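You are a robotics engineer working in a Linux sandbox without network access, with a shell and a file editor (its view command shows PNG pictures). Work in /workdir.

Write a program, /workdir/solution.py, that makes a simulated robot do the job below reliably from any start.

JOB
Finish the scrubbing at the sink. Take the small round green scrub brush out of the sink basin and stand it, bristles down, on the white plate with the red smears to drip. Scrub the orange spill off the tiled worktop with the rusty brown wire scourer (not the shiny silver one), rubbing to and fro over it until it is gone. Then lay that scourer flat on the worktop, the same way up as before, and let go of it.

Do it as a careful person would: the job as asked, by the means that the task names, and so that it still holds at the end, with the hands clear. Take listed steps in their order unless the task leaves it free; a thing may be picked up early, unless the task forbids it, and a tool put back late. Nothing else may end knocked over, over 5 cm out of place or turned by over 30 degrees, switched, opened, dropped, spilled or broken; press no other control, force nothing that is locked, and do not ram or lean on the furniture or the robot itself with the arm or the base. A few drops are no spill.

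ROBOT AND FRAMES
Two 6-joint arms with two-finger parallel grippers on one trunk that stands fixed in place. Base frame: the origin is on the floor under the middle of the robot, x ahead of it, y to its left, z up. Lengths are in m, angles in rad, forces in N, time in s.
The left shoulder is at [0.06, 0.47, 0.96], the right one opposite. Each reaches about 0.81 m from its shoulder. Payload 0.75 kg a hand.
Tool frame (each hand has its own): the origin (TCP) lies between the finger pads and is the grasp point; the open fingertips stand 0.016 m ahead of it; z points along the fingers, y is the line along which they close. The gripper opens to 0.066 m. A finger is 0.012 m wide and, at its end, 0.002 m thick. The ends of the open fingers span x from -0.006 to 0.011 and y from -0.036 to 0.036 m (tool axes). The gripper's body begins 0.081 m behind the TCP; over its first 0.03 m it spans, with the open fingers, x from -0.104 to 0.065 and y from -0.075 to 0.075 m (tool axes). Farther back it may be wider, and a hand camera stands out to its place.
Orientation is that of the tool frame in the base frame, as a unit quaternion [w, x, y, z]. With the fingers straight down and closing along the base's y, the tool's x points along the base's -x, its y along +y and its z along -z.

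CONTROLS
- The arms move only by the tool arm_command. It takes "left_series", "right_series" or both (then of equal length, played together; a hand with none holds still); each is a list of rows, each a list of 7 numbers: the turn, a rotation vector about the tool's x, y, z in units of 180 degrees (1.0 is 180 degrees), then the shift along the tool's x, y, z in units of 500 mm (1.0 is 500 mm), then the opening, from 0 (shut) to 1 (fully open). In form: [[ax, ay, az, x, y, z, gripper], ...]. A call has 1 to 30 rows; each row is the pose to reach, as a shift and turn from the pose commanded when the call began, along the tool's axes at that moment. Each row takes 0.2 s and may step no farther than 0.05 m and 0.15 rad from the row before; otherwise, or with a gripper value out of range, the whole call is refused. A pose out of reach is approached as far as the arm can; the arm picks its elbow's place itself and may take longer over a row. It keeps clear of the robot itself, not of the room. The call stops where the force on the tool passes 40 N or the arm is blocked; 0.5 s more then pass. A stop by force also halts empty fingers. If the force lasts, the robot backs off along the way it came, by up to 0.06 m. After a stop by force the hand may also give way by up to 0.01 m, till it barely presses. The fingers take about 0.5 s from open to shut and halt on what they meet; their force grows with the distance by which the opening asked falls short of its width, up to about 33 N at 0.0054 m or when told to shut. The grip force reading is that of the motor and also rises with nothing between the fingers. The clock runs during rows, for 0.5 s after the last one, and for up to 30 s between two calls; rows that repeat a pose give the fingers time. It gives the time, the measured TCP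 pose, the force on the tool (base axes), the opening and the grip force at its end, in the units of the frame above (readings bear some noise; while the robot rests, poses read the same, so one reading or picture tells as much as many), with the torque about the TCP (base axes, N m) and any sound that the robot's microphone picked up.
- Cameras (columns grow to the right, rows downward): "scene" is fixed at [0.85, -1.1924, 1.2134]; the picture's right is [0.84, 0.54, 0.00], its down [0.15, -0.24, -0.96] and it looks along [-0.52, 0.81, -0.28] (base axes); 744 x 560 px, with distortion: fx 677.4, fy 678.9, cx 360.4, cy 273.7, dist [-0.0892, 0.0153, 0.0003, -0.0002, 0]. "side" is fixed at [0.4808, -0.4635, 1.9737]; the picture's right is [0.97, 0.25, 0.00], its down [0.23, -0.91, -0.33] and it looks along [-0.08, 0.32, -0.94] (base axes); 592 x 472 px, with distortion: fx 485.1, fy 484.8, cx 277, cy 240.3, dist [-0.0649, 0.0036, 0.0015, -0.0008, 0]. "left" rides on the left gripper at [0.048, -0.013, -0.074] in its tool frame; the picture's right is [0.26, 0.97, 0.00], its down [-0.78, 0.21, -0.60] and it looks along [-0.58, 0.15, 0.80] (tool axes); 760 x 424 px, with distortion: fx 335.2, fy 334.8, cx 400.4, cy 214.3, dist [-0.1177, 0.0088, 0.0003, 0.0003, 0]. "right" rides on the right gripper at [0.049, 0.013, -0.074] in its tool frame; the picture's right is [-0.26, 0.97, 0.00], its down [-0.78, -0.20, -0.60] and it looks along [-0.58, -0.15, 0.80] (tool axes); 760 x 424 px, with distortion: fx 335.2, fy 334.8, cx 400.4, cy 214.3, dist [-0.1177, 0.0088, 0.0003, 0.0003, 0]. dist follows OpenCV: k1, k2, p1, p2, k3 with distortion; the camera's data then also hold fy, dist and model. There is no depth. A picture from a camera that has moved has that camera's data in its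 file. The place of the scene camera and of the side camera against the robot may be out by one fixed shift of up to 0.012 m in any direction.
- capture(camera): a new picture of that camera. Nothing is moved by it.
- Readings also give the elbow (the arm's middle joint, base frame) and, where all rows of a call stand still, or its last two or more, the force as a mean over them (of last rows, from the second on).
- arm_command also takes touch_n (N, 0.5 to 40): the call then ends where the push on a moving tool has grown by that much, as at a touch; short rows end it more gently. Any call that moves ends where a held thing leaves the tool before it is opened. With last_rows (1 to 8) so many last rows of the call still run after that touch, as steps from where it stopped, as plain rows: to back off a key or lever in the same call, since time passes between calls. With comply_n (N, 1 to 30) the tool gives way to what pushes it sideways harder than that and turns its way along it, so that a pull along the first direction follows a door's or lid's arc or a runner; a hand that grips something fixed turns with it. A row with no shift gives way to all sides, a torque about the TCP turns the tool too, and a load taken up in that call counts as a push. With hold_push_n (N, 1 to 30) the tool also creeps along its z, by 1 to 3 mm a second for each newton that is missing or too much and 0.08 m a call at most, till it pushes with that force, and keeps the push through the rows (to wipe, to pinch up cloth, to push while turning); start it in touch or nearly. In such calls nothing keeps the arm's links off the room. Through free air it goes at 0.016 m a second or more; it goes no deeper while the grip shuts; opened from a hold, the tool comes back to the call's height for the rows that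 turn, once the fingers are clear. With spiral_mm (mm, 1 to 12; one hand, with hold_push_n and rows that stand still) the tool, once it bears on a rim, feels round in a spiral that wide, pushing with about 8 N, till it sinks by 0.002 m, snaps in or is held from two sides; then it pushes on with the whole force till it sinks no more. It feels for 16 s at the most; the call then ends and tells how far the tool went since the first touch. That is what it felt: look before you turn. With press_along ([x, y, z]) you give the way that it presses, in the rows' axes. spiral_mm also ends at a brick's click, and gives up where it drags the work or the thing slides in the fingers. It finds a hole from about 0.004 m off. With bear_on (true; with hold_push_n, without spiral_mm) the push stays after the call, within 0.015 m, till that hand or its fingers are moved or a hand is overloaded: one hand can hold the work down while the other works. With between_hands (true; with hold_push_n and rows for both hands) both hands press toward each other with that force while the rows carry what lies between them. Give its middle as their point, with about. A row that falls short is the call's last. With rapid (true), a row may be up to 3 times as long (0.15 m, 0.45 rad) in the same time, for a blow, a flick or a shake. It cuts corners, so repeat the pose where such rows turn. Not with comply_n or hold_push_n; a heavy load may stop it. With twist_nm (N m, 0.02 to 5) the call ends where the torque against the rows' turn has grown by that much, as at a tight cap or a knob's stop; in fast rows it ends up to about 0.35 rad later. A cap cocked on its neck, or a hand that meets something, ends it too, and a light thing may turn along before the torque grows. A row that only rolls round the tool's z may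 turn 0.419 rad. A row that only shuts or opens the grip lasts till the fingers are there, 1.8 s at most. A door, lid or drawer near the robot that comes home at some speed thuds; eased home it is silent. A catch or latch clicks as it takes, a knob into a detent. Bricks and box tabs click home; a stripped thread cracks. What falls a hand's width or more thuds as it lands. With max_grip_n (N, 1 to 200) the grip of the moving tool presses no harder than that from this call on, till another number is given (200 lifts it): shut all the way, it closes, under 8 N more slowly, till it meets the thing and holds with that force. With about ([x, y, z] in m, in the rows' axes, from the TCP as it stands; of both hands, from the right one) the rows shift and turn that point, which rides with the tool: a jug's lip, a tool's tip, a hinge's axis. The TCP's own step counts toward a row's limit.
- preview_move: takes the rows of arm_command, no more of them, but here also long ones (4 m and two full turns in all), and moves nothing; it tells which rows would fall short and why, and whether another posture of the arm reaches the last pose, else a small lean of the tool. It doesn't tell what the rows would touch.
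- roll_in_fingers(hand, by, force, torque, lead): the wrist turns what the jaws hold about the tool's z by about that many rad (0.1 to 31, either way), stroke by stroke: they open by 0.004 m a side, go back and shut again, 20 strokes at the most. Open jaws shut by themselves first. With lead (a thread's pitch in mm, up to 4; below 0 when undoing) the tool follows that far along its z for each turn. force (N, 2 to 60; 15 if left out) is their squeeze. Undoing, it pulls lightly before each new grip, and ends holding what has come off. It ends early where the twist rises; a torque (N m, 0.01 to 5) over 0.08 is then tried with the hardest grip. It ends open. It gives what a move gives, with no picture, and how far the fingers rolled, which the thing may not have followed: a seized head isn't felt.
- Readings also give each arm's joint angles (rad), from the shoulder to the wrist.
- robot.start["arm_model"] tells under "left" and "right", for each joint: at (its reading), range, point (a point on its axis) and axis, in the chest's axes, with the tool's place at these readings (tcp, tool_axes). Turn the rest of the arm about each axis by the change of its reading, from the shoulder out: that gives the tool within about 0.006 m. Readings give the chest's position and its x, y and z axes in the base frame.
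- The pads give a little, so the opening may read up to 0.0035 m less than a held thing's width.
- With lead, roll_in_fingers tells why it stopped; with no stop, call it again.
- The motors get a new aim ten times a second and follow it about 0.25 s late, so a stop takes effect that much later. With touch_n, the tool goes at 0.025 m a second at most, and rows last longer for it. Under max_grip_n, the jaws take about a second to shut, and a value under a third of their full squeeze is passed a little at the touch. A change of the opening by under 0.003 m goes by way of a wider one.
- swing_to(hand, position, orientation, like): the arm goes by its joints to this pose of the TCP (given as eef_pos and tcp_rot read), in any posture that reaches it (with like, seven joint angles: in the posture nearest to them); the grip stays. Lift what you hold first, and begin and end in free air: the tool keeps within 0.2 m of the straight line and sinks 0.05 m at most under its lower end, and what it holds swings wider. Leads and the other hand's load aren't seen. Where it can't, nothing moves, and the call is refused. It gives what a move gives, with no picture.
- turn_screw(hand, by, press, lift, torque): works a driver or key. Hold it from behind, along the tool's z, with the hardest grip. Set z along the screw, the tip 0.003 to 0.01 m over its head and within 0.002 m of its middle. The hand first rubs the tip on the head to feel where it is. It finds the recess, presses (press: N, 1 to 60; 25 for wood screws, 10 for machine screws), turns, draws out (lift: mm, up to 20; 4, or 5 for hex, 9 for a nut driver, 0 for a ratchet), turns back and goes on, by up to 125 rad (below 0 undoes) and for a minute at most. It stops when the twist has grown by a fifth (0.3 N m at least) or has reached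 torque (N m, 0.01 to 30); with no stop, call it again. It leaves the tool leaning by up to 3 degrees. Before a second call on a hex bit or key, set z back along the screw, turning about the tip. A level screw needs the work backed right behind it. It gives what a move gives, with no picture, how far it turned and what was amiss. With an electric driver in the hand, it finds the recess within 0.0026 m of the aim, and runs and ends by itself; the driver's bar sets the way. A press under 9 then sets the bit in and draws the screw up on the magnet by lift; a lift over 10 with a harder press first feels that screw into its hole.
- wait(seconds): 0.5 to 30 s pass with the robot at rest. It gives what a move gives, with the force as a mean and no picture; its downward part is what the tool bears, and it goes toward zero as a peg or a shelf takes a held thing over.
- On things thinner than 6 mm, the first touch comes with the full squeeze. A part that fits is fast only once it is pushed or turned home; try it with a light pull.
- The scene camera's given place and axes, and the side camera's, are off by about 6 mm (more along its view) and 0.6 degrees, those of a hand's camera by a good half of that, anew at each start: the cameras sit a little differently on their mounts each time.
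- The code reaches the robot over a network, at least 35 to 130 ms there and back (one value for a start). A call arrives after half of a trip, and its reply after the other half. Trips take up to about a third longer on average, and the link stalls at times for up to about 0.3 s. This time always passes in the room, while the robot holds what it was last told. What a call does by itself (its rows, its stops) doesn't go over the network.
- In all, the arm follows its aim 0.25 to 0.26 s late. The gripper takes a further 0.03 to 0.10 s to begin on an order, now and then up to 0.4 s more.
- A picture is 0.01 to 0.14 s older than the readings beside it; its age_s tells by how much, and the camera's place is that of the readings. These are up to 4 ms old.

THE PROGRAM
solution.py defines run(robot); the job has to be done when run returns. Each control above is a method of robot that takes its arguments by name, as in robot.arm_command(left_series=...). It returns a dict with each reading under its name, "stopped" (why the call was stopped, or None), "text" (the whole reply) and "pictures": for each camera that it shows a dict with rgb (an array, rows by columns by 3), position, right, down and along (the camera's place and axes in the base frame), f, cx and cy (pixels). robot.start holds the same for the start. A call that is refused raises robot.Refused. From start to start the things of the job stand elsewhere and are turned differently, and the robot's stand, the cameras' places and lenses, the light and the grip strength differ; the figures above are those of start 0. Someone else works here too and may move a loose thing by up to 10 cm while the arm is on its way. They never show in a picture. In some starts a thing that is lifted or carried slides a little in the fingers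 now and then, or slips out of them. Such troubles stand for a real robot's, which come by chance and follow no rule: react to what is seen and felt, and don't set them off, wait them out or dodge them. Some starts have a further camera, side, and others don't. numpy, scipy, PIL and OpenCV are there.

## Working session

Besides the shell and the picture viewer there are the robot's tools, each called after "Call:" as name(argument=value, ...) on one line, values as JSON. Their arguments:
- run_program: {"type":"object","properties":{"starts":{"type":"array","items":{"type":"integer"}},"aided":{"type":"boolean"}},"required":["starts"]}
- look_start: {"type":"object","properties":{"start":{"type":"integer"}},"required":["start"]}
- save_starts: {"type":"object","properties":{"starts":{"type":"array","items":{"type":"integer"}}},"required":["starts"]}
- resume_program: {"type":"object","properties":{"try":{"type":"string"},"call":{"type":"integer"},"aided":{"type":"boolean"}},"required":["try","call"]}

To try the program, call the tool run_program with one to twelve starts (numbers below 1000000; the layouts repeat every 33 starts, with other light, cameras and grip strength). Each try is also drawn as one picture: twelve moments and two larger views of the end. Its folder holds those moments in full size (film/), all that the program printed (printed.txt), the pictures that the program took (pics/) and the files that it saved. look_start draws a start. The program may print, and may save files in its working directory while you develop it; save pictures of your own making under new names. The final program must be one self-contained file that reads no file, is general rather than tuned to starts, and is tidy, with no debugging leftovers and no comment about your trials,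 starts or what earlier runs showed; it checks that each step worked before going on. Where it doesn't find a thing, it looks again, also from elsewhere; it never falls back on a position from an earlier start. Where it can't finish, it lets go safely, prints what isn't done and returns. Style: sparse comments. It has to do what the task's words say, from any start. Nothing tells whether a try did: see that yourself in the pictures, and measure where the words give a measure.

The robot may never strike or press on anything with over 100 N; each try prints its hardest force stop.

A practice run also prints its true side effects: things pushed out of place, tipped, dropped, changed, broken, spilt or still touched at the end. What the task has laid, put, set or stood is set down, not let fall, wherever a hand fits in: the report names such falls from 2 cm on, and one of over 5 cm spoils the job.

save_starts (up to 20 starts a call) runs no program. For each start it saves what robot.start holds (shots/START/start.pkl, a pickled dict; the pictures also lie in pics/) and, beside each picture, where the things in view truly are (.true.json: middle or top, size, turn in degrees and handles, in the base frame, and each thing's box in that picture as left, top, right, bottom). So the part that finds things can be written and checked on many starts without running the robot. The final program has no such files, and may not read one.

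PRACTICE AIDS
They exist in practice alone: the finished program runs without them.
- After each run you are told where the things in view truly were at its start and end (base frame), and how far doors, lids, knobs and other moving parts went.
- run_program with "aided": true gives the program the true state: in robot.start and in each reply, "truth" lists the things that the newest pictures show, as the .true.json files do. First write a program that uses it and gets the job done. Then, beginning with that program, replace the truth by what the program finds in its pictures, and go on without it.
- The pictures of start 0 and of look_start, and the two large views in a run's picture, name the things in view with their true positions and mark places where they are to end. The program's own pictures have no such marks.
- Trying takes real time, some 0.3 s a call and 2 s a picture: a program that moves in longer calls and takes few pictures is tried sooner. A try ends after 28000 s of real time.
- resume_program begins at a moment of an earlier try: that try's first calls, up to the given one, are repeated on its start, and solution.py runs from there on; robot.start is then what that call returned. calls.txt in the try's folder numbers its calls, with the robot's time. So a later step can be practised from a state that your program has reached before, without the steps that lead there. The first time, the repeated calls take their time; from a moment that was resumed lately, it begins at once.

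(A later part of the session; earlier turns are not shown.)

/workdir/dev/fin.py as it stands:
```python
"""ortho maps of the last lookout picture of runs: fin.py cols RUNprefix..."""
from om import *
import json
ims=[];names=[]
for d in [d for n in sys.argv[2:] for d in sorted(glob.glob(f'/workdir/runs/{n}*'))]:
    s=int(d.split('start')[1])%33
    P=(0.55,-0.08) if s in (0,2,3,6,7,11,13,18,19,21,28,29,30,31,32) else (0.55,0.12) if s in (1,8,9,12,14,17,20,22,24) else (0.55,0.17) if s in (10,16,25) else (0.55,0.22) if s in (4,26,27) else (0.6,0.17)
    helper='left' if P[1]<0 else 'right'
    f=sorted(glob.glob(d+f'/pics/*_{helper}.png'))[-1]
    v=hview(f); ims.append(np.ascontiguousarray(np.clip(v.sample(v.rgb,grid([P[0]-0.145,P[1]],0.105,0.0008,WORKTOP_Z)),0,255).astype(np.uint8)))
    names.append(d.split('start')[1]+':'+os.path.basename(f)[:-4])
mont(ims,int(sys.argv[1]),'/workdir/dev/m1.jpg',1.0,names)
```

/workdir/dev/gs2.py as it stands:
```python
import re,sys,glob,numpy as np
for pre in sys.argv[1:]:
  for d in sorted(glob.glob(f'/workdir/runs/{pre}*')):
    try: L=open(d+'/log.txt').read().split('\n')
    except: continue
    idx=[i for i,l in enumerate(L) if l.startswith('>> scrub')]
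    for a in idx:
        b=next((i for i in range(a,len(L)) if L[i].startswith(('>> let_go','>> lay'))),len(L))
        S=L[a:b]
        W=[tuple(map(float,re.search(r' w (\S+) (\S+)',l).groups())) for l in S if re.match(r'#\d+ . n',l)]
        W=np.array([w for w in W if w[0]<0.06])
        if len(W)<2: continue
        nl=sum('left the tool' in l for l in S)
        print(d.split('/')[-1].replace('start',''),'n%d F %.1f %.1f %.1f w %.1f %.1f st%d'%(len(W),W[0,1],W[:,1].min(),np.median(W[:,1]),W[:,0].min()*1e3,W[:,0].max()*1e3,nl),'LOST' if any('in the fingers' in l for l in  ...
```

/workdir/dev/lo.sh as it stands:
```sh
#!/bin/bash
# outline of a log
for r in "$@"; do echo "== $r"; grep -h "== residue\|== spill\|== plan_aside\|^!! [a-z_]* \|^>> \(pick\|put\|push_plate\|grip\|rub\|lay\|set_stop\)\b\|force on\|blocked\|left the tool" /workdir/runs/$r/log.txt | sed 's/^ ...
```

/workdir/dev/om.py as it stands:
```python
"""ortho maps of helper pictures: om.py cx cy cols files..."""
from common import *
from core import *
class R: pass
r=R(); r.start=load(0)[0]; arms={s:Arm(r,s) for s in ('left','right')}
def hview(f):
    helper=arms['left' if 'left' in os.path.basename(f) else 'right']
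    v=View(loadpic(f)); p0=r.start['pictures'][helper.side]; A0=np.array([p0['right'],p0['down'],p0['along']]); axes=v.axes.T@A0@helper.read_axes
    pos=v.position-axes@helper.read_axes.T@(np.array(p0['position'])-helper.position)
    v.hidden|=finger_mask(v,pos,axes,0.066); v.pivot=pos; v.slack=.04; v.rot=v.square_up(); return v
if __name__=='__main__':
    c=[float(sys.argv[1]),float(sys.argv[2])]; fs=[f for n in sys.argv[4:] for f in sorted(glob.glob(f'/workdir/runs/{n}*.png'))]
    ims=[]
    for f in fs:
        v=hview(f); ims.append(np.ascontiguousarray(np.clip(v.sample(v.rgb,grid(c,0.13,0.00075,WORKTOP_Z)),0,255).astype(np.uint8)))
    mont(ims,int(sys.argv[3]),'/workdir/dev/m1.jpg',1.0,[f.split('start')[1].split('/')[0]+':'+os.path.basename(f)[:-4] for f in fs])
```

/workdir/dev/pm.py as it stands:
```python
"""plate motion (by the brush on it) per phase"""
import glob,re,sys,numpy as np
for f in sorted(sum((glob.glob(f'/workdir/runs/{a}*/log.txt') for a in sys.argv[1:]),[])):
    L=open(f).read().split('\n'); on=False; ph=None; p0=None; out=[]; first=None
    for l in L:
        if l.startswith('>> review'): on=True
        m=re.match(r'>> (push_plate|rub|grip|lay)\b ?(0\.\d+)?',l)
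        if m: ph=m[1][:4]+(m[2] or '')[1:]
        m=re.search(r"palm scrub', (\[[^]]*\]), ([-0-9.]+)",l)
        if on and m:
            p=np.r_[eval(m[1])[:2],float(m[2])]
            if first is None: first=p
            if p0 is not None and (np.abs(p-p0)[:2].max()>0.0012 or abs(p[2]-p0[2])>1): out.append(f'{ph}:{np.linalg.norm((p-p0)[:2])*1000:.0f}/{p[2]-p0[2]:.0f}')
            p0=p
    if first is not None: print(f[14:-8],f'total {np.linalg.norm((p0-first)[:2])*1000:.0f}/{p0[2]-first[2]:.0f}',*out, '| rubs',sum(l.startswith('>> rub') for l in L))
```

```bash
cd /workdir; rm -rf old/src11; cp -r src old/src11; cd dev; python3 gs2.py 084 | paste - -; ./lo.sh $(ls ../runs | grep ^084) | sed 's/ STOP(left the tool)/L/g; s/^spill[^;]*False; //'; python3 pm.py 084; python3 fin.py 4 084
```

```text
084_134 n30 F 11.7 11.4 14.5 w 26.9 37.6 st0 	084_152 n24 F 11.6 11.6 12.6 w 35.0 38.4 st0 
084_153 n28 F 11.8 11.6 12.1 w 34.6 34.9 st0 	084_156 n28 F 12.0 11.8 12.6 w 31.6 34.1 st0 
084_158 n25 F 12.0 11.2 12.0 w 36.7 37.4 st0 	084_163 n31 F 12.1 11.3 13.0 w 30.7 34.9 st0 
084_171 n47 F 11.2 11.2 13.1 w 32.8 37.1 st0 	084_172 n31 F 11.8 11.1 13.5 w 32.0 37.5 st0 
084_173 n22 F 11.5 11.2 12.8 w 34.0 38.2 st0 	084_174 n22 F 12.3 12.0 12.6 w 32.6 35.6 st0 
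084_175 n26 F 12.1 11.8 12.3 w 33.0 34.0 st0 	084_176 n9 F 11.9 8.3 12.3 w 24.8 35.1 st0 LOST
084_176 n15 F 12.7 11.7 12.8 w 33.2 35.1 st0 	
== 084_start134
spill [.394 -.080] contrast .35 2921 True; pick; put; R3147h7 [-.001 -.001]; push_plate[.579 -.077]; R3178h0 [-.000 -.001]; grip; set_stop; rub0.041; #147 r STOP(force on); A [.291 -.084]; R67h67 [-.035 -.040]; A [.455 -.160]; R0h0 ; lay; R0h0 ; 
== 084_start152
spill [.393 .116] contrast .36 2952 True; pick; put; pick; put; R3219h14 [-.000 .000]; push_plate[.576 .124]; R3188h0 [-.000 -.002]; grip; set_stop; rub0.041; A [.473 .237]; R0h0 ; lay; R0h0 ; 
== 084_start153
spill [.394 -.080] contrast .38 2907 True; pick; put; R3182h8 [.001 -.001]; push_plate[.576 -.073]; R3147h0 [.001 -.000]; grip; set_stop; rub0.041; A [.295 -.085]; R328h328 [-.026 -.036]; A [.459 -.160]; R25h25 [.008 -.070]; lay; R0h0 ; 
== 084_start156
spill [.398 .125] contrast .36 2993 True; pick; put; pick; put; R3287h3 [.000 .002]; push_plate[.583 .129]; R3346h0 [.000 .004]; grip; set_stop; rub0.041; A [.483 .250]; R3h3 [.035 .067]; A [.482 .257]; R0h0 ; lay; R0h0 ; 
== 084_start158
spill [.392 .211] contrast .36 2896 True; pick; put; pick; put; R3111h14 [.000 -.001]; push_plate[.575 .224]; R3157h0 [.000 .001]; grip; set_stop; #139 rL; rub0.041; A [.291 .263]; R0h0 ; lay; R0h0 ; 
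== 084_start163
spill [.391 -.072] contrast .36 2907 True; pick; #30 r STOP(force on); put; R3228h0 [.001 -.003]; push_plate[.574 -.068]; R3264h0 [.001 -.002]; grip; set_stop; rub0.041; A [.293 -.078]; R294h294 [-.031 -.035]; A [.457 -.151]; R18h18 [.004 -.072]; lay; R0h0 ; 
== 084_start171
spill [.388 -.078] contrast .38 2873 True; pick; put; R3120h4 [-.001 -.001]; push_plate[.571 -.073]; #57 r STOP(force on); R3144h0 [.000 -.002]; grip; set_stop; !! the scourer did not come between the fingers; lay; R3065h2255 [.001 -.001]; R3095h1009 [.001 -.005]; grip; #142 r STOP(force on); #145 r STOP(force on); set_stop; rub0.041; A [.447 -.161]; R457h449 [.025 -.055]; A [.385 -.156]; R299h289 [.019 -.063]; rub0.034; A [.445 -.159]; R289h289 [.017 -.064]; A [.445 -.158]; R289h289 [.017 -.064]; lay; R0h0 ; 
== 084_start172
spill [.393 -.084] contrast .38 3034 True; pick; put; R3244h7 [-.001 .001]; push_plate[.576 -.070]; R3245h0 [-.002 .000]; grip; set_stop; rub0.041; A [.463 -.157]; R428h428 [.032 -.044]; A [.389 -.154]; R185h185 [.021 -.058]; lay; R0h0 ; 
== 084_start173
spill [.392 .110] contrast .37 2855 True; pick; put; pick; put; R3085h21 [-.000 -.002]; push_plate[.574 .121]; R3154h0 [-.000 .001]; grip; set_stop; rub0.041; A [.289 .175]; R0h0 ; lay; R0h0 ; 
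== 084_start174
spill [.394 .120] contrast .35 2866 True; pick; put; pick; put; R3118h7 [.000 -.000]; push_plate[.577 .129]; R3133h0 [.002 -.002]; grip; set_stop; rub0.041; A [.308 .180]; R0h0 ; lay; R0h0 ; 
== 084_start175
spill [.393 .163] contrast .37 2952 True; pick; put; pick; put; R3194h11 [-.000 .001]; push_plate[.576 .171]; R3276h0 [.000 .000]; grip; set_stop; rub0.041; A [.473 .298]; R0h0 ; lay; R0h0 ; 
== 084_start176
spill [.389 -.083] contrast .36 2921 True; pick; put; R3108h2 [-.000 .002]; push_plate[.573 -.078]; R3180h0 [.001 .000]; grip; set_stop; rub0.041; !! the scourer is not in the fingers; lay; R1476h792 [-.001 .028]; R753h250 [.021 .029]; push_plate[.581 -.077]; R957h130 [.022 .026]; grip; set_stop; #197 lL; rub0.041; A [.400 -.148]; R0h0 ; lay; R0h0 ; 
084_start134 total 24/6 push:23/5 | rubs 1
084_start152 total 27/-3 push:27/-2 | rubs 1
084_start153 total 27/0 push:27/0 | rubs 1
084_start156 total 46/-15 push:29/1 rub.041:18/-16 | rubs 1
084_start158 total 23/-4 push:23/-4 | rubs 1
084_start163 total 24/1 push:24/1 | rubs 1
084_start171 total 15/2 push:15/2 | rubs 2
084_start172 total 30/2 push:30/2 | rubs 1
084_start173 total 28/-4 push:28/-4 | rubs 1
084_start174 total 25/-4 push:25/-4 | rubs 1
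084_start175 total 33/-9 push:27/-1 rub.041:6/-8 | rubs 1
084_start176 total 27/6 push:19/6 push:9/0 | rubs 2
```

View /workdir/dev/m1.jpg

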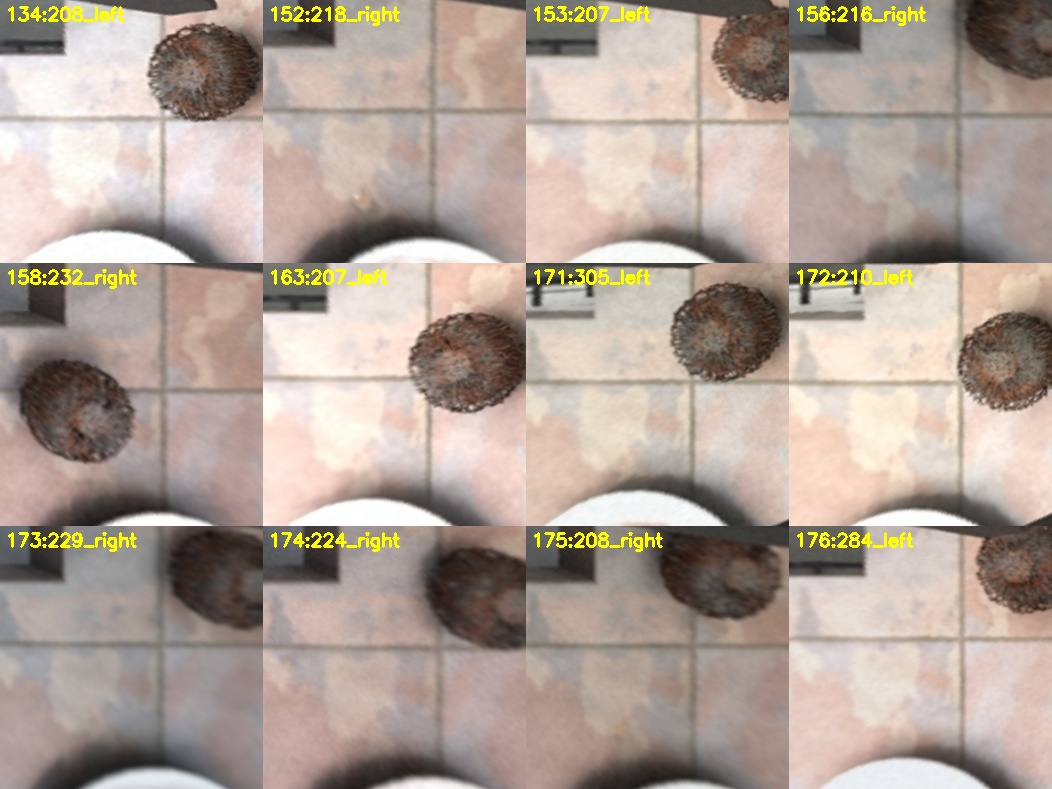

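```bash
cd /workdir; ls; ls runs | tail -15; wc -l src/*.py; cat dev/build.sh
```

```text
__pycache__
dev
old
pics
runs
shots
solution.py
src
start0
081_start170
082_start153
083_start153
084_start134
084_start152
084_start153
084_start156
084_start158
084_start163
084_start171
084_start172
084_start173
084_start174
084_start175
084_start176
  115 src/00_head.py
   82 src/10_view.py
   53 src/15_blobs.py
  327 src/20_arm.py
   61 src/30_brush.py
   77 src/31_white.py
   76 src/32_scourer.py
   54 src/33_spill.py
  179 src/40_plan.py
  109 src/50_kitchen.py
  157 src/60_brushjob.py
  316 src/70_scrubjob.py
   17 src/90_run.py
 1623 total
#!/bin/bash
# usage: build.sh [extra files appended]
cd /workdir
python3 - "$@" <<'P'
import glob,sys
core='\n\n\n'.join(open(f).read().strip('\n') for f in sorted(glob.glob('src/*.py')))+'\n'
open('dev/core.py','w').write(core)
open('solution.py','w').write(core+''.join('\n\n'+open(f).read() for f in sys.argv[1:]))
P
python3 -m py_compile solution.py
```

```bash
cd /workdir; cat src/00_head.py src/20_arm.py src/70_scrubjob.py src/90_run.py
```

```text
"""Stand the scrub brush on the plate, scrub the spill away and lay the scourer down."""
import contextlib
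import itertools
import re

import cv2
import numpy as np
from scipy.optimize import least_squares
from scipy.spatial import KDTree
from scipy.spatial.transform import Rotation

UP = np.array([0.0, 0.0, 1.0])
FINGERS_DOWN = np.diag([-1.0, 1.0, -1.0])

# The robot.
UPPER_ARM, FOREARM, HAND = 0.306, 0.3, 0.2
WRIST_REACH, LOWEST_ELBOW = 0.59, 0.045
SHOULDER_DRAG = 0.026
FULL_OPENING = 0.066
OPEN, HERDING, HOLDING, PINNING, DRAGGING, SHUT = 1.0, 0.75, 0.36, 0.33, 0.15, 0.0
GRIP_FORCE = {HOLDING: 14, SHUT: 200}
LEAST_WIDTH = {HOLDING: 0.026, SHUT: 0.045}
FINGERTIP = 0.016
PAD = np.array([0.003, 0.0, 0.0])
TIP = np.array([0.004, 0.0, FINGERTIP])
EYE = np.array([0.0485, -0.013, -0.074])
TIP_CORNERS = np.array([[0.009, -0.0338, FINGERTIP], [0.009, 0.0338, FINGERTIP]])
HAND_SPHERES = np.array(
    [[x, y, -0.096, 0.016] for x in (-0.02, 0.02) for y in (-0.06, 0.0, 0.06)]
    + [[0.0, -0.045, -0.06, 0.022], [0.0, 0.045, -0.06, 0.022], [0.05, 0.0, -0.08, 0.018],
       [-0.082, 0.0, -0.112, 0.03], [0.0, 0.0, -0.14, 0.03], [0.0, 0.0, -0.2, 0.028]])

CARRY_Z = 0.985
ROAM_Z = 1.02
STOP_TILT, GRIP_TILT, ASIDE_TILT = 0.95, -0.3, -0.45
STEEP_VIEW, SLANTED_VIEW = -0.1, 0.55
STOP_GAP = 0.055
HERDING_LEAD = 0.036
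GRIP_LEVEL = 0.0055
PLATE_GAP = 0.024
LEAST_SQUEEZE = 5.0
EDGE_MARGIN = 0.028

# The furniture's sizes; those of the sink count from its near left corner.
WORKTOP_Z = 0.903
RIM_Z = 0.915
BASIN_Z = 0.696
BASIN_MIDDLE = np.array([0.24, -0.33])
BASIN_HALF = np.array([0.193, 0.28])
SPOUT = np.array([0.268, -0.335, 1.155])
LEDGE = np.array([0.034, -0.038])
BESIDE_SINK = np.array([0.015, 0.05])
FRONT_EDGE = -0.14
FRONT_STEP = np.array([-0.05, 0.095])

# The things' sizes; outlines are (height, radius).
BRUSH_HALF = np.array([0.0325, 0.029])
BRUSH_HEIGHT, BRUSH_GRIP_HEIGHT = 0.054, 0.028
BRUSH_CAP = [(0.031, 0.985), (0.034, 0.98), (0.038, 0.95), (0.042, 0.895), (0.049, 0.765), (0.0525, 0.62), (0.054, 0.2)]
BRUSH_BAND = [(0.02, 1.0), (0.0308, 1.0)]
PLATE_RADIUS = 0.0993
PLATE_HEIGHT = 0.02
WELL_Z = WORKTOP_Z + 0.005
SCOURER_RADIUS, DENTED_RADIUS = 0.037, 0.033
SCOURER_Z = WORKTOP_Z + 0.0175
SPECK = 0.006 ** 2


class Failed(Exception):
    """A step could not be done."""


def turn(vector):
    return Rotation.from_rotvec(vector).as_matrix()


def turn_of(matrix):
    return Rotation.from_matrix(matrix).as_rotvec()


def attitude(yaw, tilt=0.0, lean=0.0):
    """Tool axes: fingers down, tilted forward about the closing line, which itself slopes by lean."""
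    angles = np.stack(np.broadcast_arrays(yaw, lean, np.negative(tilt)), -1)
    return Rotation.from_euler('ZXY', angles.reshape(-1, 3)).as_matrix().reshape(angles.shape + (3,)) @ FINGERS_DOWN


def at_height(point, z):
    return np.array([point[0], point[1], z])


def unit(vector):
    return vector / np.maximum(np.linalg.norm(vector, axis=-1, keepdims=True), 1e-9)


def heading(angle):
    return np.stack([np.cos(angle), np.sin(angle)], -1)


def level(angle):
    return np.stack([np.cos(angle), np.sin(angle), np.zeros_like(angle)], -1)


def apart(a, b):
    return np.linalg.norm(np.asarray(a)[..., :2] - np.asarray(b)[..., :2], axis=-1)


def box_distance(points, middle, half, radius):
    """Signed distance from a rounded rectangle, negative inside."""
    beyond = np.abs(points[..., :2] - middle) - half + radius
    return np.linalg.norm(np.maximum(beyond, 0), axis=-1) + np.minimum(beyond.max(-1), 0) - radius


def lathe(outline, count=48):
    ring = heading(np.linspace(0, 2 * np.pi, count, endpoint=False))
    return np.concatenate([np.c_[ring * radius, np.full(count, z)] for z, radius in outline])
def find_tip_corners(view, position, axes):
    """Pixels of the open fingertips' corners, or None where they don't stand out."""
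    bright = cv2.GaussianBlur(view.rgb.max(-1).astype(np.float32), (0, 0), 0.7)
    corners, half, zoom = [], 36, 3
    for corner in TIP_CORNERS:
        u, v = view.project(position + axes @ (corner - [0.005, 0, 0])).astype(int) - half
        patch = cv2.resize(bright[v:v + 2 * half, u:u + 2 * half], None, fx=zoom, fy=zoom,
                           interpolation=cv2.INTER_CUBIC)
        dark, light = np.percentile(patch, [3, 70])
        fingers = blobs(patch < dark + 0.4 * (light - dark), 100)
        if light < 1.6 * dark + 15 or not fingers:
            return None
        pixels = (cv2.convexHull(outline_of(fingers[0]))[:, 0] + 0.5) / zoom - 0.5 + [u, v]
        rays = view.rays(pixels) @ axes
        eye = (view.position - position) @ axes
        points = eye + rays * (FINGERTIP - eye[2]) / rays[:, 2:]
        pixel = pixels[np.argmax(points[:, 0] - 0.6 * np.sign(corner[1]) * points[:, 1])]
        if np.abs(pixel - [u + half, v + half]).max() > half - 2:
            return None
        corners.append(pixel)
    return np.array(corners)


def camera_shift(view, position, axes):
    """How far a hand's camera sits from its given place (tool axes), told by the fingertips."""
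    corners = find_tip_corners(view, position, axes)
    if corners is None:
        return None
    fit = least_squares(lambda shift: np.r_[
        (view.project(position + (TIP_CORNERS - shift) @ axes.T) - corners).ravel(), shift / 0.004],
        np.zeros(3), x_scale=0.001)
    return fit.x if fit.cost < 12 else None


def finger_mask(view, position, axes, width):
    """The part of a hand camera's picture that the fingers cover."""
    mask = np.zeros(view.hidden.shape, np.uint8)
    tip = np.array([[0.009, 0.0008, 0.016], [0.009, 0.003, 0.016], [-0.001, 0.003, 0.016], [-0.001, 0.0008, 0.016]])
    root = np.array([[0.019, 0.003, -0.05], [0.027, 0.036, -0.05], [-0.02, 0.036, -0.05], [-0.02, 0.003, -0.05]])
    finger = np.concatenate([tip + (root - tip) * along for along in np.linspace(0, 1.4, 29)])
    for sign in (-1, 1):
        points = (finger + [0, width / 2, 0]) * [1, sign, 1]
        pixels = view.project(position + points @ axes.T)
        cv2.fillConvexPoly(mask, cv2.convexHull(pixels[pixels[:, 0] > -1e3].astype(np.int32)), 1)
    return mask > 0


class Arm:
    """One arm, moved by poses in the base frame."""

    def __init__(self, robot, side):
        self.robot, self.side, self.other = robot, side, None
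        self.outward = 1 if side == 'left' else -1
        self.shoulder = np.array(robot.start['arm_model'][side]['point'][1]) + robot.start['chest position']
        self.eye = EYE * [1, self.outward, 1]
        self.opening, self.wedged = OPEN, False
        self.camera_shifts, self.skews = [], []
        self.adopt(robot.start)
        self.calibrate(View(robot.start['pictures'][side]))

    def adopt(self, reading):
        """At the start and after a stop of either arm, the measured pose is the commanded one."""
        self.reading = reading
        self.aim, self.commanded_axes, self.lift = self.position, self.read_axes, 0.0

    @property
    def position(self):
        return np.array(self.reading[self.side + '_eef_pos'])

    @property
    def read_axes(self):
        return Rotation.from_quat(np.roll(self.reading[self.side + '_tcp_rot'], -1)).as_matrix()

    @property
    def axes(self):
        return turn(self.skew(self.position)) @ self.read_axes

    @property
    def aim_axes(self):
        return turn(self.skew(self.aim)) @ self.commanded_axes

    @property
    def width(self):
        return self.reading[self.side + '_grip_width']

    @property
    def squeeze(self):
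        return self.reading[self.side + '_finger_force']

    @property
    def has_lost_hold(self):
        return self.width < LEAST_WIDTH.get(self.opening, 0)

    def bearing(self, point):
        return np.arctan2(point[1] - self.shoulder[1], point[0] - self.shoulder[0])

    def swivel(self, position, axes):
        """The hand's yaw, counted from the arm's own plane."""
        return np.angle((axes[..., 1, 1] - 1j * axes[..., 0, 1]) / np.exp(1j * self.bearing(position)))

    def skew(self, position):
        """The hand's true turn against its readings, which stays the same in the arm's own plane."""
        roll, pitch, yaw = np.median(self.skews, axis=0) if self.skews else np.zeros(3)
        across = unit(np.cross(UP, position - self.shoulder))
        return roll * np.cross(across, UP) + pitch * across + yaw * UP

    def posture(self, position, axes):
        """Elbow, wrist and whether the pose is well within reach; also for arrays of poses."""
        fingers = unit(axes[..., 2] - np.cross(self.skew(position), axes[..., 2]))
        wrist = position - HAND * fingers
        span = wrist - self.shoulder
        length = np.linalg.norm(span, axis=-1, keepdims=True)
        across = unit(np.cross(UP, span))
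        along = (length ** 2 + UPPER_ARM ** 2 - FOREARM ** 2) / (2 * length)
        rise = np.sqrt(np.maximum(UPPER_ARM ** 2 - along ** 2, 0))
        elbow = self.shoulder + (along * span + rise * np.cross(span, across)) / length
        forearm = unit(wrist - elbow)
        bend = np.arccos(np.clip((forearm * fingers).sum(-1), -1, 1))
        hinge = unit(np.cross(forearm, fingers))
        reached = ((length[..., 0] < WRIST_REACH) & (apart(wrist, self.shoulder) > 0.14)
                   & (elbow[..., 2] > self.shoulder[2] + LOWEST_ELBOW) & (bend > 0.2) & (bend < 2.1)
                   & ((hinge * across).sum(-1) > -0.1) & ((hinge * axes[..., 1]).sum(-1) > -0.8))
        return elbow, wrist, reached

    def reaches(self, position, axes):
        return self.posture(position, axes)[2]

    def upright(self, position, yaw):
        """Tool axes with the fingers as nearly straight down as the reach allows."""
        hinge = np.cross(np.r_[heading(self.bearing(position)), 0], UP)
        axes = turn(hinge * np.arange(0, 0.6, 0.015)[:, None]) @ attitude(yaw)
        reached = self.reaches(position, axes)
        return axes[np.argmax(reached) if reached.any() else -1]

    def clearance(self, position, axes, distance):
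        """Least gap between the hand or forearm and the room, whose distance function is given."""
        elbow, wrist, _ = self.posture(position, axes)
        hand = position[..., None, :] + np.einsum('...ij,kj->...ki', axes, HAND_SPHERES[:, :3])
        along = np.linspace(0.05, 1, 14)
        forearm = wrist[..., None, :] + (elbow - wrist)[..., None, :] * along[:, None]
        return np.minimum((distance(hand) - HAND_SPHERES[:, 3]).min(-1),
                          (distance(forearm) - np.where(along < 0.4, 0.025, 0.017)).min(-1))

    def look(self):
        return self.calibrate(View(self.robot.capture(camera=self.side)['pictures'][self.side]))

    def calibrate(self, view):
        position, axes = self.position, self.read_axes
        wide_open = self.width > FULL_OPENING - 0.0008
        shift = camera_shift(view, position, axes) if wide_open and len(self.camera_shifts) < 7 else None
        if shift is not None:
            self.camera_shifts.append(shift)
        if self.camera_shifts:
            view.position += axes @ np.median(self.camera_shifts, axis=0)
        view.hidden |= finger_mask(view, position, axes, self.width)
        view.pivot, view.slack = position, 0.018 if len(self.skews) > 2 else 0.04
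        skew = self.skew(position)
        view.correct(skew)
        rotation = view.square_up() if wide_open and position[2] > CARRY_Z else None
        if rotation is not None:
            self.skews.append((skew + rotation) @ turn(UP * self.bearing(position)))
        view.slack = 0.018
        return view

    def cover(self, view, position, axes):
        """The part of another camera's picture that this arm and what it holds may hide."""
        elbow, wrist, _ = self.posture(position, axes)
        centres = np.r_[position + HAND_SPHERES[:, :3] @ axes.T, np.linspace(wrist, elbow, 12),
                        [position - 0.035 * axes[:, 2], position + 0.01 * axes[:, 0]]]
        return view.behind(centres, np.r_[HAND_SPHERES[:, 3] + 0.012, np.full(12, 0.03), 0.045, 0.05])

    def lifted(self, position, axes, lift):
        swing = turn(lift * unit(np.cross(position - self.shoulder, UP)))
        return self.shoulder + swing @ (position - self.shoulder), swing @ axes

    def lifts(self, poses):
        """By what angle to lead the shoulder, which drags while it rises."""
        positions, frames = map(np.array, zip((self.aim, self.aim_axes), *poses))
        elbows = self.posture(positions, frames)[0] - self.shoulder
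        slopes = np.arctan2(elbows[:, 2], (elbows * level(self.bearing(positions.T))).sum(1))
        lifts = [self.lift]
        for rise in np.diff(slopes):
            lifts.append(np.clip(lifts[-1] + 2 * rise, 0, SHOULDER_DRAG))
        return lifts[1:]

    def play(self, poses, then=None):
        """One row for each pose, then maybe a new opening. Returns why it ended early, or None."""
        lifts = self.lifts(poses)
        poses = [(position, turn(-self.skew(position)) @ axes) for position, axes in poses]
        origin, frame = self.lifted(self.aim, self.commanded_axes, self.lift)
        orders = [self.lifted(*pose, lift) for pose, lift in zip(poses, lifts)]
        rows = [np.r_[turn_of(frame.T @ axes) / np.pi, (position - origin) @ frame / 0.5, self.opening].tolist()
                for position, axes in orders]
        if then is not None:
            self.opening = rows[-1][-1] = then
        limit = {'max_grip_n': GRIP_FORCE[then]} if then in GRIP_FORCE else {}
        try:
            self.reading = self.other.reading = self.robot.arm_command(**{self.side + '_series': rows}, **limit)
        except self.robot.Refused as refusal:
            raise Failed(f'a move of the {self.side} arm was refused: {refusal}') from refusal
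        why = self.reading['stopped'] or ('out of reach' if 'out of reach' in self.reading['text'] else None)
        if why is None:
            (self.aim, self.commanded_axes), self.lift = poses[-1], lifts[-1]
            return None
        if self.reading['stopped']:
            self.other.adopt(self.reading)
        else:
            self.stay()
        self.adopt(self.reading)
        return why

    def stay(self):
        """Make the measured pose the commanded one, which isn't known after a row has fallen short."""
        position, orientation, angles = (
            self.reading[f'{self.side}_{name}'] for name in ('eef_pos', 'tcp_rot', 'joint angles'))
        with contextlib.suppress(self.robot.Refused):
            self.reading = self.robot.swing_to(hand=self.side, position=position, orientation=orientation, like=angles)

    def poses(self, waypoints, step):
        """Straight lines from the aim through (position, axes) waypoints, kept within the arm's length."""
        poses, start, start_axes = [], self.aim, self.aim_axes
        for position, axes in waypoints:
            rotation = turn_of(axes @ start_axes.T)
            count = int(np.ceil(max(np.linalg.norm(position - start) / step, np.linalg.norm(rotation) / 0.11) - 1e-6))
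            for share in np.linspace(0, 1, count + 1)[1:]:
< truncated lines 341-462 >
...06, 0.3], [0.06, 0.2], [0.25, 0.4]]
        for place in [*expected, *(self.kitchen.sink.corner + around)]:
            scourer = self.spot(place, 0.22)
            if scourer is not None and apart(scourer, place) > 0.12:
                scourer = self.spot(scourer, 0.06)
            if scourer is not None:
                return scourer
        raise Failed('the rusty scourer was not found')

    def watch(self, arm, guess, reach):
        view = arm.look()
        view.position -= UP * (self.levels[arm] - FINGERTIP - WORKTOP_Z)
        scourer = find_scourer(view, guess, reach)
        if scourer is None:
            raise Failed('the scourer is no longer where it was')
        return scourer

    def land(self, arm, spot, axes):
        arm.settle(at_height(spot, WORKTOP_Z + 0.06), axes, 0.005)
        arm.shift(at_height(spot, self.levels[arm] + 0.01) - arm.position, step=0.015)
        if self.kitchen.sink.margin(spot) > 0.02:
            if not arm.touch_down(WORKTOP_Z + FINGERTIP):
                raise Failed('the fingers did not get down to the worktop')
            self.levels[arm] = arm.position[2]

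    def course(self, start, end, plate_gap):
        """Places along the worktop that keep off the plate and the edge."""
        line = np.linspace(start[:2], end[:2], int(apart(start, end) / 0.027) + 2)
        return self.kitchen.sink.inland(skirt(line, self.kitchen.plate, PLATE_RADIUS + plate_gap))

    def skim(self, arm, places, yaws, height, **options):
        """Along the worktop, with the fingertips that far above it."""
        spots = [at_height(place, self.levels[arm] - self.lag + height) for place in places]
        yaws = np.broadcast_to(yaws, len(spots))
        return arm.through([(spot, arm.upright(spot, yaw)) for spot, yaw in zip(spots, yaws)], **options)

    def back_off(self, arm, way):
        arm.through([(arm.aim + way + rise * UP, arm.aim_axes) for rise in (0.003, 0.07)], 0.015)

    def push_plate(self, goal):
        kitchen = self.kitchen
        arm, yaw, back = plan_push([self.arm], kitchen.plate, goal, PLATE_RADIUS, [], blind=True)
        behind = (PLATE_RADIUS + 0.002) * back - attitude(yaw) @ TIP
        spot = at_height(kitchen.plate + behind[:2], WORKTOP_Z + 0.07) + 0.025 * back
        arm.travel(spot, arm.upright(spot, yaw), kitchen.room, ROAM_Z)
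        self.land(arm, spot, arm.upright(spot, yaw))
        self.skim(arm, np.array([kitchen.plate, goal]) + behind[:2], yaw, 0.004, step=0.006)
        self.back_off(arm, 0.025 * back)

    def review(self, scourer):
        """Look at the spill with the worker out of the way, then from its side at what the scourer hides."""
        kitchen, spill = self.kitchen, self.kitchen.spill

        def unseen_in(view):
            if scourer is not None:
                view.hidden |= view.behind([scourer], [SCOURER_RADIUS + 0.015])
            return ~spill.review(view, kitchen.plate) & spill.dirty

        kitchen.park(self.arm)
        unseen = unseen_in(kitchen.overlook())
        if not spill.gone and unseen.sum() > spill.dirty.sum() / 2:
            unseen_in(kitchen.look_at(self.arm, spill.points[unseen].mean(0), 0.26))

    def bare_spill(self, scourer):
        """Where the spill runs under the plate, ease that off it, no farther than needed from its first place."""
        kitchen, spill = self.kitchen, self.kitchen.spill
        places = spill.first_plate + np.arange(0, 0.14, 0.002)[:, None] * unit(spill.first_plate - spill.middle)
        for _ in range(10):
            if spill.gap(kitchen.plate) > PLATE_GAP / 2:
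                return
            self.plate_goal = next((place for place in places if spill.gap(place) > PLATE_GAP), places[-1])
            self.push_plate(self.plate_goal)
            self.review(scourer)
        raise Failed('the plate could not be moved off the spill')

    def peek(self, arm, guess, yaw, reach):
        above = at_height(guess + 0.01 * level(yaw), WORKTOP_Z + 0.08)
        arm.travel(above, arm.upright(above, yaw), self.kitchen.room, CARRY_Z)
        return self.watch(arm, guess, reach)

    def herd(self, arm, scourer, place, yaw, back):
        """Push the scourer to the place with narrowed fingers, so that opening them frees it."""
        self.kitchen.make_way(arm)
        seen = self.peek(arm, scourer, yaw, 0.04)
        if apart(seen, scourer) > 0.03:
            raise Failed('the scourer has been moved')
        spot = seen + 0.045 * back
        self.land(arm, spot, arm.upright(spot, yaw))
        self.skim(arm, [spot], yaw, GRIP_LEVEL)
        arm.jaws(HERDING)
        goal = place if apart(scourer, place) > 0.025 else seen - 0.005 * back
        self.skim(arm, self.course(seen, goal, 0.055) + HERDING_LEAD * back[:2], yaw, GRIP_LEVEL, step=0.015)
        arm.jaws(OPEN)

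    def fetch(self, scourer):
        """Bring it, before the worker's open fingers, to where both hands reach it. Returns the place and the yaw."""
        kitchen, arm = self.kitchen, self.arm
        for _ in range(4):
            place, yaw = plan_meeting(arm, self.helper, kitchen.sink, kitchen.plate, scourer)
            in_line = unit(scourer - place) @ level(yaw) > 0.85
            within_reach = arm.reaches(scourer + 0.04 * level(yaw) + 0.04 * UP, attitude(yaw))
            if apart(scourer, place) < 0.025 or (in_line and within_reach):
                self.herd(arm, scourer, place, yaw, level(yaw))
                return place, yaw
            pusher, yaw, back = plan_push((arm, self.helper), scourer, place, HERDING_LEAD, [kitchen.plate])
            self.herd(pusher, scourer, place, yaw, back)
            self.back_off(pusher, 0.01 * back)
            scourer = self.peek(pusher, place, yaw, 0.06)
        raise Failed('the scourer would not be pushed within reach')

    def ahead(self, yaw):
        """How far the scourer's middle lies before the worker's pads."""
        pads = self.arm.position + self.arm.axes @ PAD
        offset = (pads - self.watch(self.arm, pads, 0.06)) @ turn(UP * yaw)
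        if abs(offset[1]) > 0.015:
            raise Failed('the scourer has got away sideways')
        return offset[0]

    def lower_tips(self, place, height):
        """Bring the helper's fingertips down on the place from above."""
        helper, axes = self.helper, self.helper.aim_axes
        position = at_height(place, WORKTOP_Z + height) - axes @ TIP
        helper.move(position + 0.025 * UP, then=PINNING)
        helper.settle(position + 0.02 * UP, axes, 0.005)
        for _ in range(3):
            if (drop := min(helper.position[2] - position[2], 0.032 + helper.aim[2] - helper.position[2])) > 0.002:
                helper.shift(-drop * UP, step=0.01)

    def sight(self, guess):
        view = self.helper.look()
        view.slack = 0.05
        view.square_up()
        return sight_scourer(view, guess)

    def set_stop(self, yaw):
        """Hold the helper's fingertips just beyond the scourer, aimed by its own camera."""
        helper, axes, back = self.helper, attitude(yaw, STOP_TILT), level(yaw)
        guess = at_height(self.arm.position + self.arm.axes @ PAD - self.ahead(yaw) * back, SCOURER_Z)
        helper.travel(guess - (STOP_GAP + 0.03) * back + 0.035 * UP - axes @ TIP, axes, self.kitchen.room, ROAM_Z)
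        scourer = self.sight(guess)
        if scourer is None:
            raise Failed('the helping hand does not see the scourer')
        self.mismatch = scourer - guess
        self.lower_tips(scourer - STOP_GAP * back, 0.016)

    @property
    def too_high(self):
        return self.arm.position[2] - self.levels[self.arm] - GRIP_LEVEL

    def hover(self):
        """Bring the worker's fingertips to the height at which they grip, with no strain left that would raise them."""
        arm = self.arm
        for _ in range(6):
            if abs(self.too_high) < 0.0018:
                break
            arm.shift(-0.8 * self.too_high * UP)
        arm.shift(np.clip(arm.position[2] - arm.aim[2], -0.007, 0) * UP)

    def feed(self, yaw):
        """Push the scourer in between the worker's open fingers. Returns how far ahead its middle is then."""
        helper, start, height = self.helper, self.helper.aim, self.helper.position[2]
        for _ in range(14):
            ahead = self.ahead(yaw)
            if ahead < -0.002 or apart(helper.aim, start) > 0.11:
                break
            step = np.clip(0.8 * ahead + 0.004, 0.003, 0.02)
            helper.shift(step * level(yaw) + np.clip(height - helper.position[2], -0.004, 0.004) * UP, step=0.005)
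            if self.too_high > 0.003:
                self.arm.shift(-0.003 * UP)
        if not -0.019 < ahead < 0.008:
            raise Failed('the scourer did not come between the fingers')
        return ahead

    def grip(self, scourer):
        """The jaws press lightly: shut hard, they would squeeze it out."""
        arm, helper = self.arm, self.helper
        place, yaw = self.fetch(scourer)
        arm.move(arm.aim, attitude(yaw, GRIP_TILT))
        self.hover()
        self.set_stop(yaw)
        self.meeting = place + 0.01 * level(yaw), yaw
        try:
            ahead = self.feed(yaw)
            self.mismatch = helper.position + helper.axes @ TIP + (DENTED_RADIUS + ahead) * level(yaw) - arm.position
            arm.jaws(HOLDING)
        finally:
            helper.shift(-0.025 * level(yaw), step=0.01)
            helper.shift(0.04 * UP - 0.03 * level(yaw), step=0.015, then=OPEN)
        arm.move(arm.aim, attitude(yaw))
        self.check_hold()
        self.lead = 0.007 + ahead

    def check_hold(self):
        if self.arm.has_lost_hold:
            raise Failed('the scourer is not in the fingers')

    def is_between_fingers(self):
        arm = self.arm
        return find_scourer(arm.look(), arm.position, 0.025, arm.position[2]) is not None

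    def take_to(self, place, yaw):
        arm = self.arm
        first_yaw = arm.bearing(arm.aim) + arm.swivel(arm.aim, arm.aim_axes)
        course = self.course(arm.aim, place, 0.025)
        self.skim(arm, course[1:], np.linspace(first_yaw, yaw, len(course))[1:], 0.004)

    def rub(self, gap):
        kitchen, arm, spill = self.kitchen, self.arm, self.kitchen.spill
        plates = [kitchen.plate, self.plate_goal]
        for lane in plan_lanes(arm, spill, kitchen.sink, plates, gap, self.lead):
            yaw = arm.bearing(lane[0])
            if apart(arm.aim, arm.shoulder) > apart(lane[0], arm.shoulder) - 0.005:
                self.take_to(lane[0] - 0.01 * heading(yaw), yaw)
            strokes = np.concatenate([lane[1:], lane[::-1]] * 2)
            for height in (0.0015, 0.003):
                self.take_to(lane[0], yaw)
                self.check_hold()
                cut_short = self.skim(arm, strokes, arm.bearing(strokes.T), height)
                self.check_hold()
                if not cut_short:
                    self.lag += np.clip(arm.position[2] - self.levels[arm] - 0.003, -0.001, 0.004)
                    break

    def inspect(self, view):
        """How much of the spill the helper still sees, with the worker now on this side of it and now on that."""
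        kitchen, spill = self.kitchen, self.kitchen.spill
        unseen = spill.dirty
        for _ in range(2):
            if unseen.any():
                aside = plan_aside(self.arm, view, spill.points[unseen], kitchen.sink, kitchen.plate)
                self.take_to(aside, self.arm.bearing(aside))
                self.check_hold()
                unseen = unseen & ~spill.review(kitchen.look_out()[0], kitchen.plate)
        return (spill.dirty & ~unseen).sum()

    def scrub(self):
        """Rub what is left, each time nearer the plate, unless this grip does little."""
        spill, (view, _) = self.kitchen.spill, self.kitchen.look_out()
        for gap in (0.041, 0.034, 0.028, 0.024):
            if (before := spill.dirty.sum()) == 0:
                return
            self.rub(gap)
            if not 0 < self.inspect(view) < max(0.7 * before, 0.1 * spill.ever_dirty.sum()):
                return

    def lay(self):
        """Where it was gripped, the helper holds it down while the opened fingers draw off it."""
        arm, helper = self.arm, self.helper
        place, yaw = self.meeting
        self.take_to(place, yaw)
        arm.wedged = True
        arm.jaws(OPEN)
        aside, axes, low = attitude(yaw, ASIDE_TILT), attitude(yaw, STOP_TILT), arm.aim
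        for height in (0.026, 0.022, 0.018):
            arm.move(low, aside)
            guess = at_height(arm.position + self.mismatch, SCOURER_Z)
            helper.travel(guess + 0.052 * UP - 0.043 * level(yaw) - axes @ TIP, axes, self.kitchen.room, ROAM_Z)
            scourer = self.sight(guess)
            helper.jaws(PINNING)
            self.lower_tips((guess if scourer is None else scourer) + 0.007 * level(yaw), height)
            arm.shift(-0.08 * aside[:, 2], step=0.012)
            arm.shift(-0.03 * aside[:, 2])
            helper.shift(0.05 * UP - 0.02 * level(yaw), step=0.012)
            helper.shift(0.03 * UP - 0.06 * level(yaw), then=OPEN)
            arm.wedged = self.is_between_fingers()
            if not arm.wedged:
                return
        arm.move(low)
        raise Failed('the scourer sticks in the fingers')

    def let_go(self):
        """Returns where the fingers left the worktop."""
        arm = self.arm
        if arm.squeeze > LEAST_SQUEEZE or self.is_between_fingers():
            self.lay()
            return self.meeting[0]
        arm.jaws(OPEN)
        arm.shift(0.06 * UP, step=0.015)
        return arm.position

    def do(self):
        self.review(None)
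        self.bare_spill(None)
        scourer = self.seek([])
        for _ in range(7):
            self.meeting = None
            try:
                self.grip(scourer)
                self.scrub()
            except Failed as trouble:
                print(f'Trying again: {trouble}.')
            scourer = self.seek([scourer if self.meeting is None else self.let_go()])
            self.review(scourer)
            if self.kitchen.spill.gone:
                return
            self.bare_spill(scourer)
        raise Failed('some of the spill is left')
def run(robot):
    kitchen = Kitchen(robot)
    undone = 'standing the brush on the plate, scrubbing the spill away'
    try:
        kitchen.survey()
        BrushJob(kitchen).do([])
        undone = 'scrubbing the spill away and laying the scourer flat'
        ScrubJob(kitchen).do()
        undone = 'leaving the brush standing on the plate'
        BrushJob(kitchen).do([at_height(kitchen.plate, WELL_Z + BRUSH_GRIP_HEIGHT)])
    except Failed as trouble:
        print(f'Not done: {undone} ({trouble}).')
    for arm in sorted((kitchen.left, kitchen.right), key=lambda arm: -arm.position[2]):
        try:
            kitchen.park(arm)
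        except Failed as trouble:
            print(f'Not done: drawing the {arm.side} hand back ({trouble}).')
```

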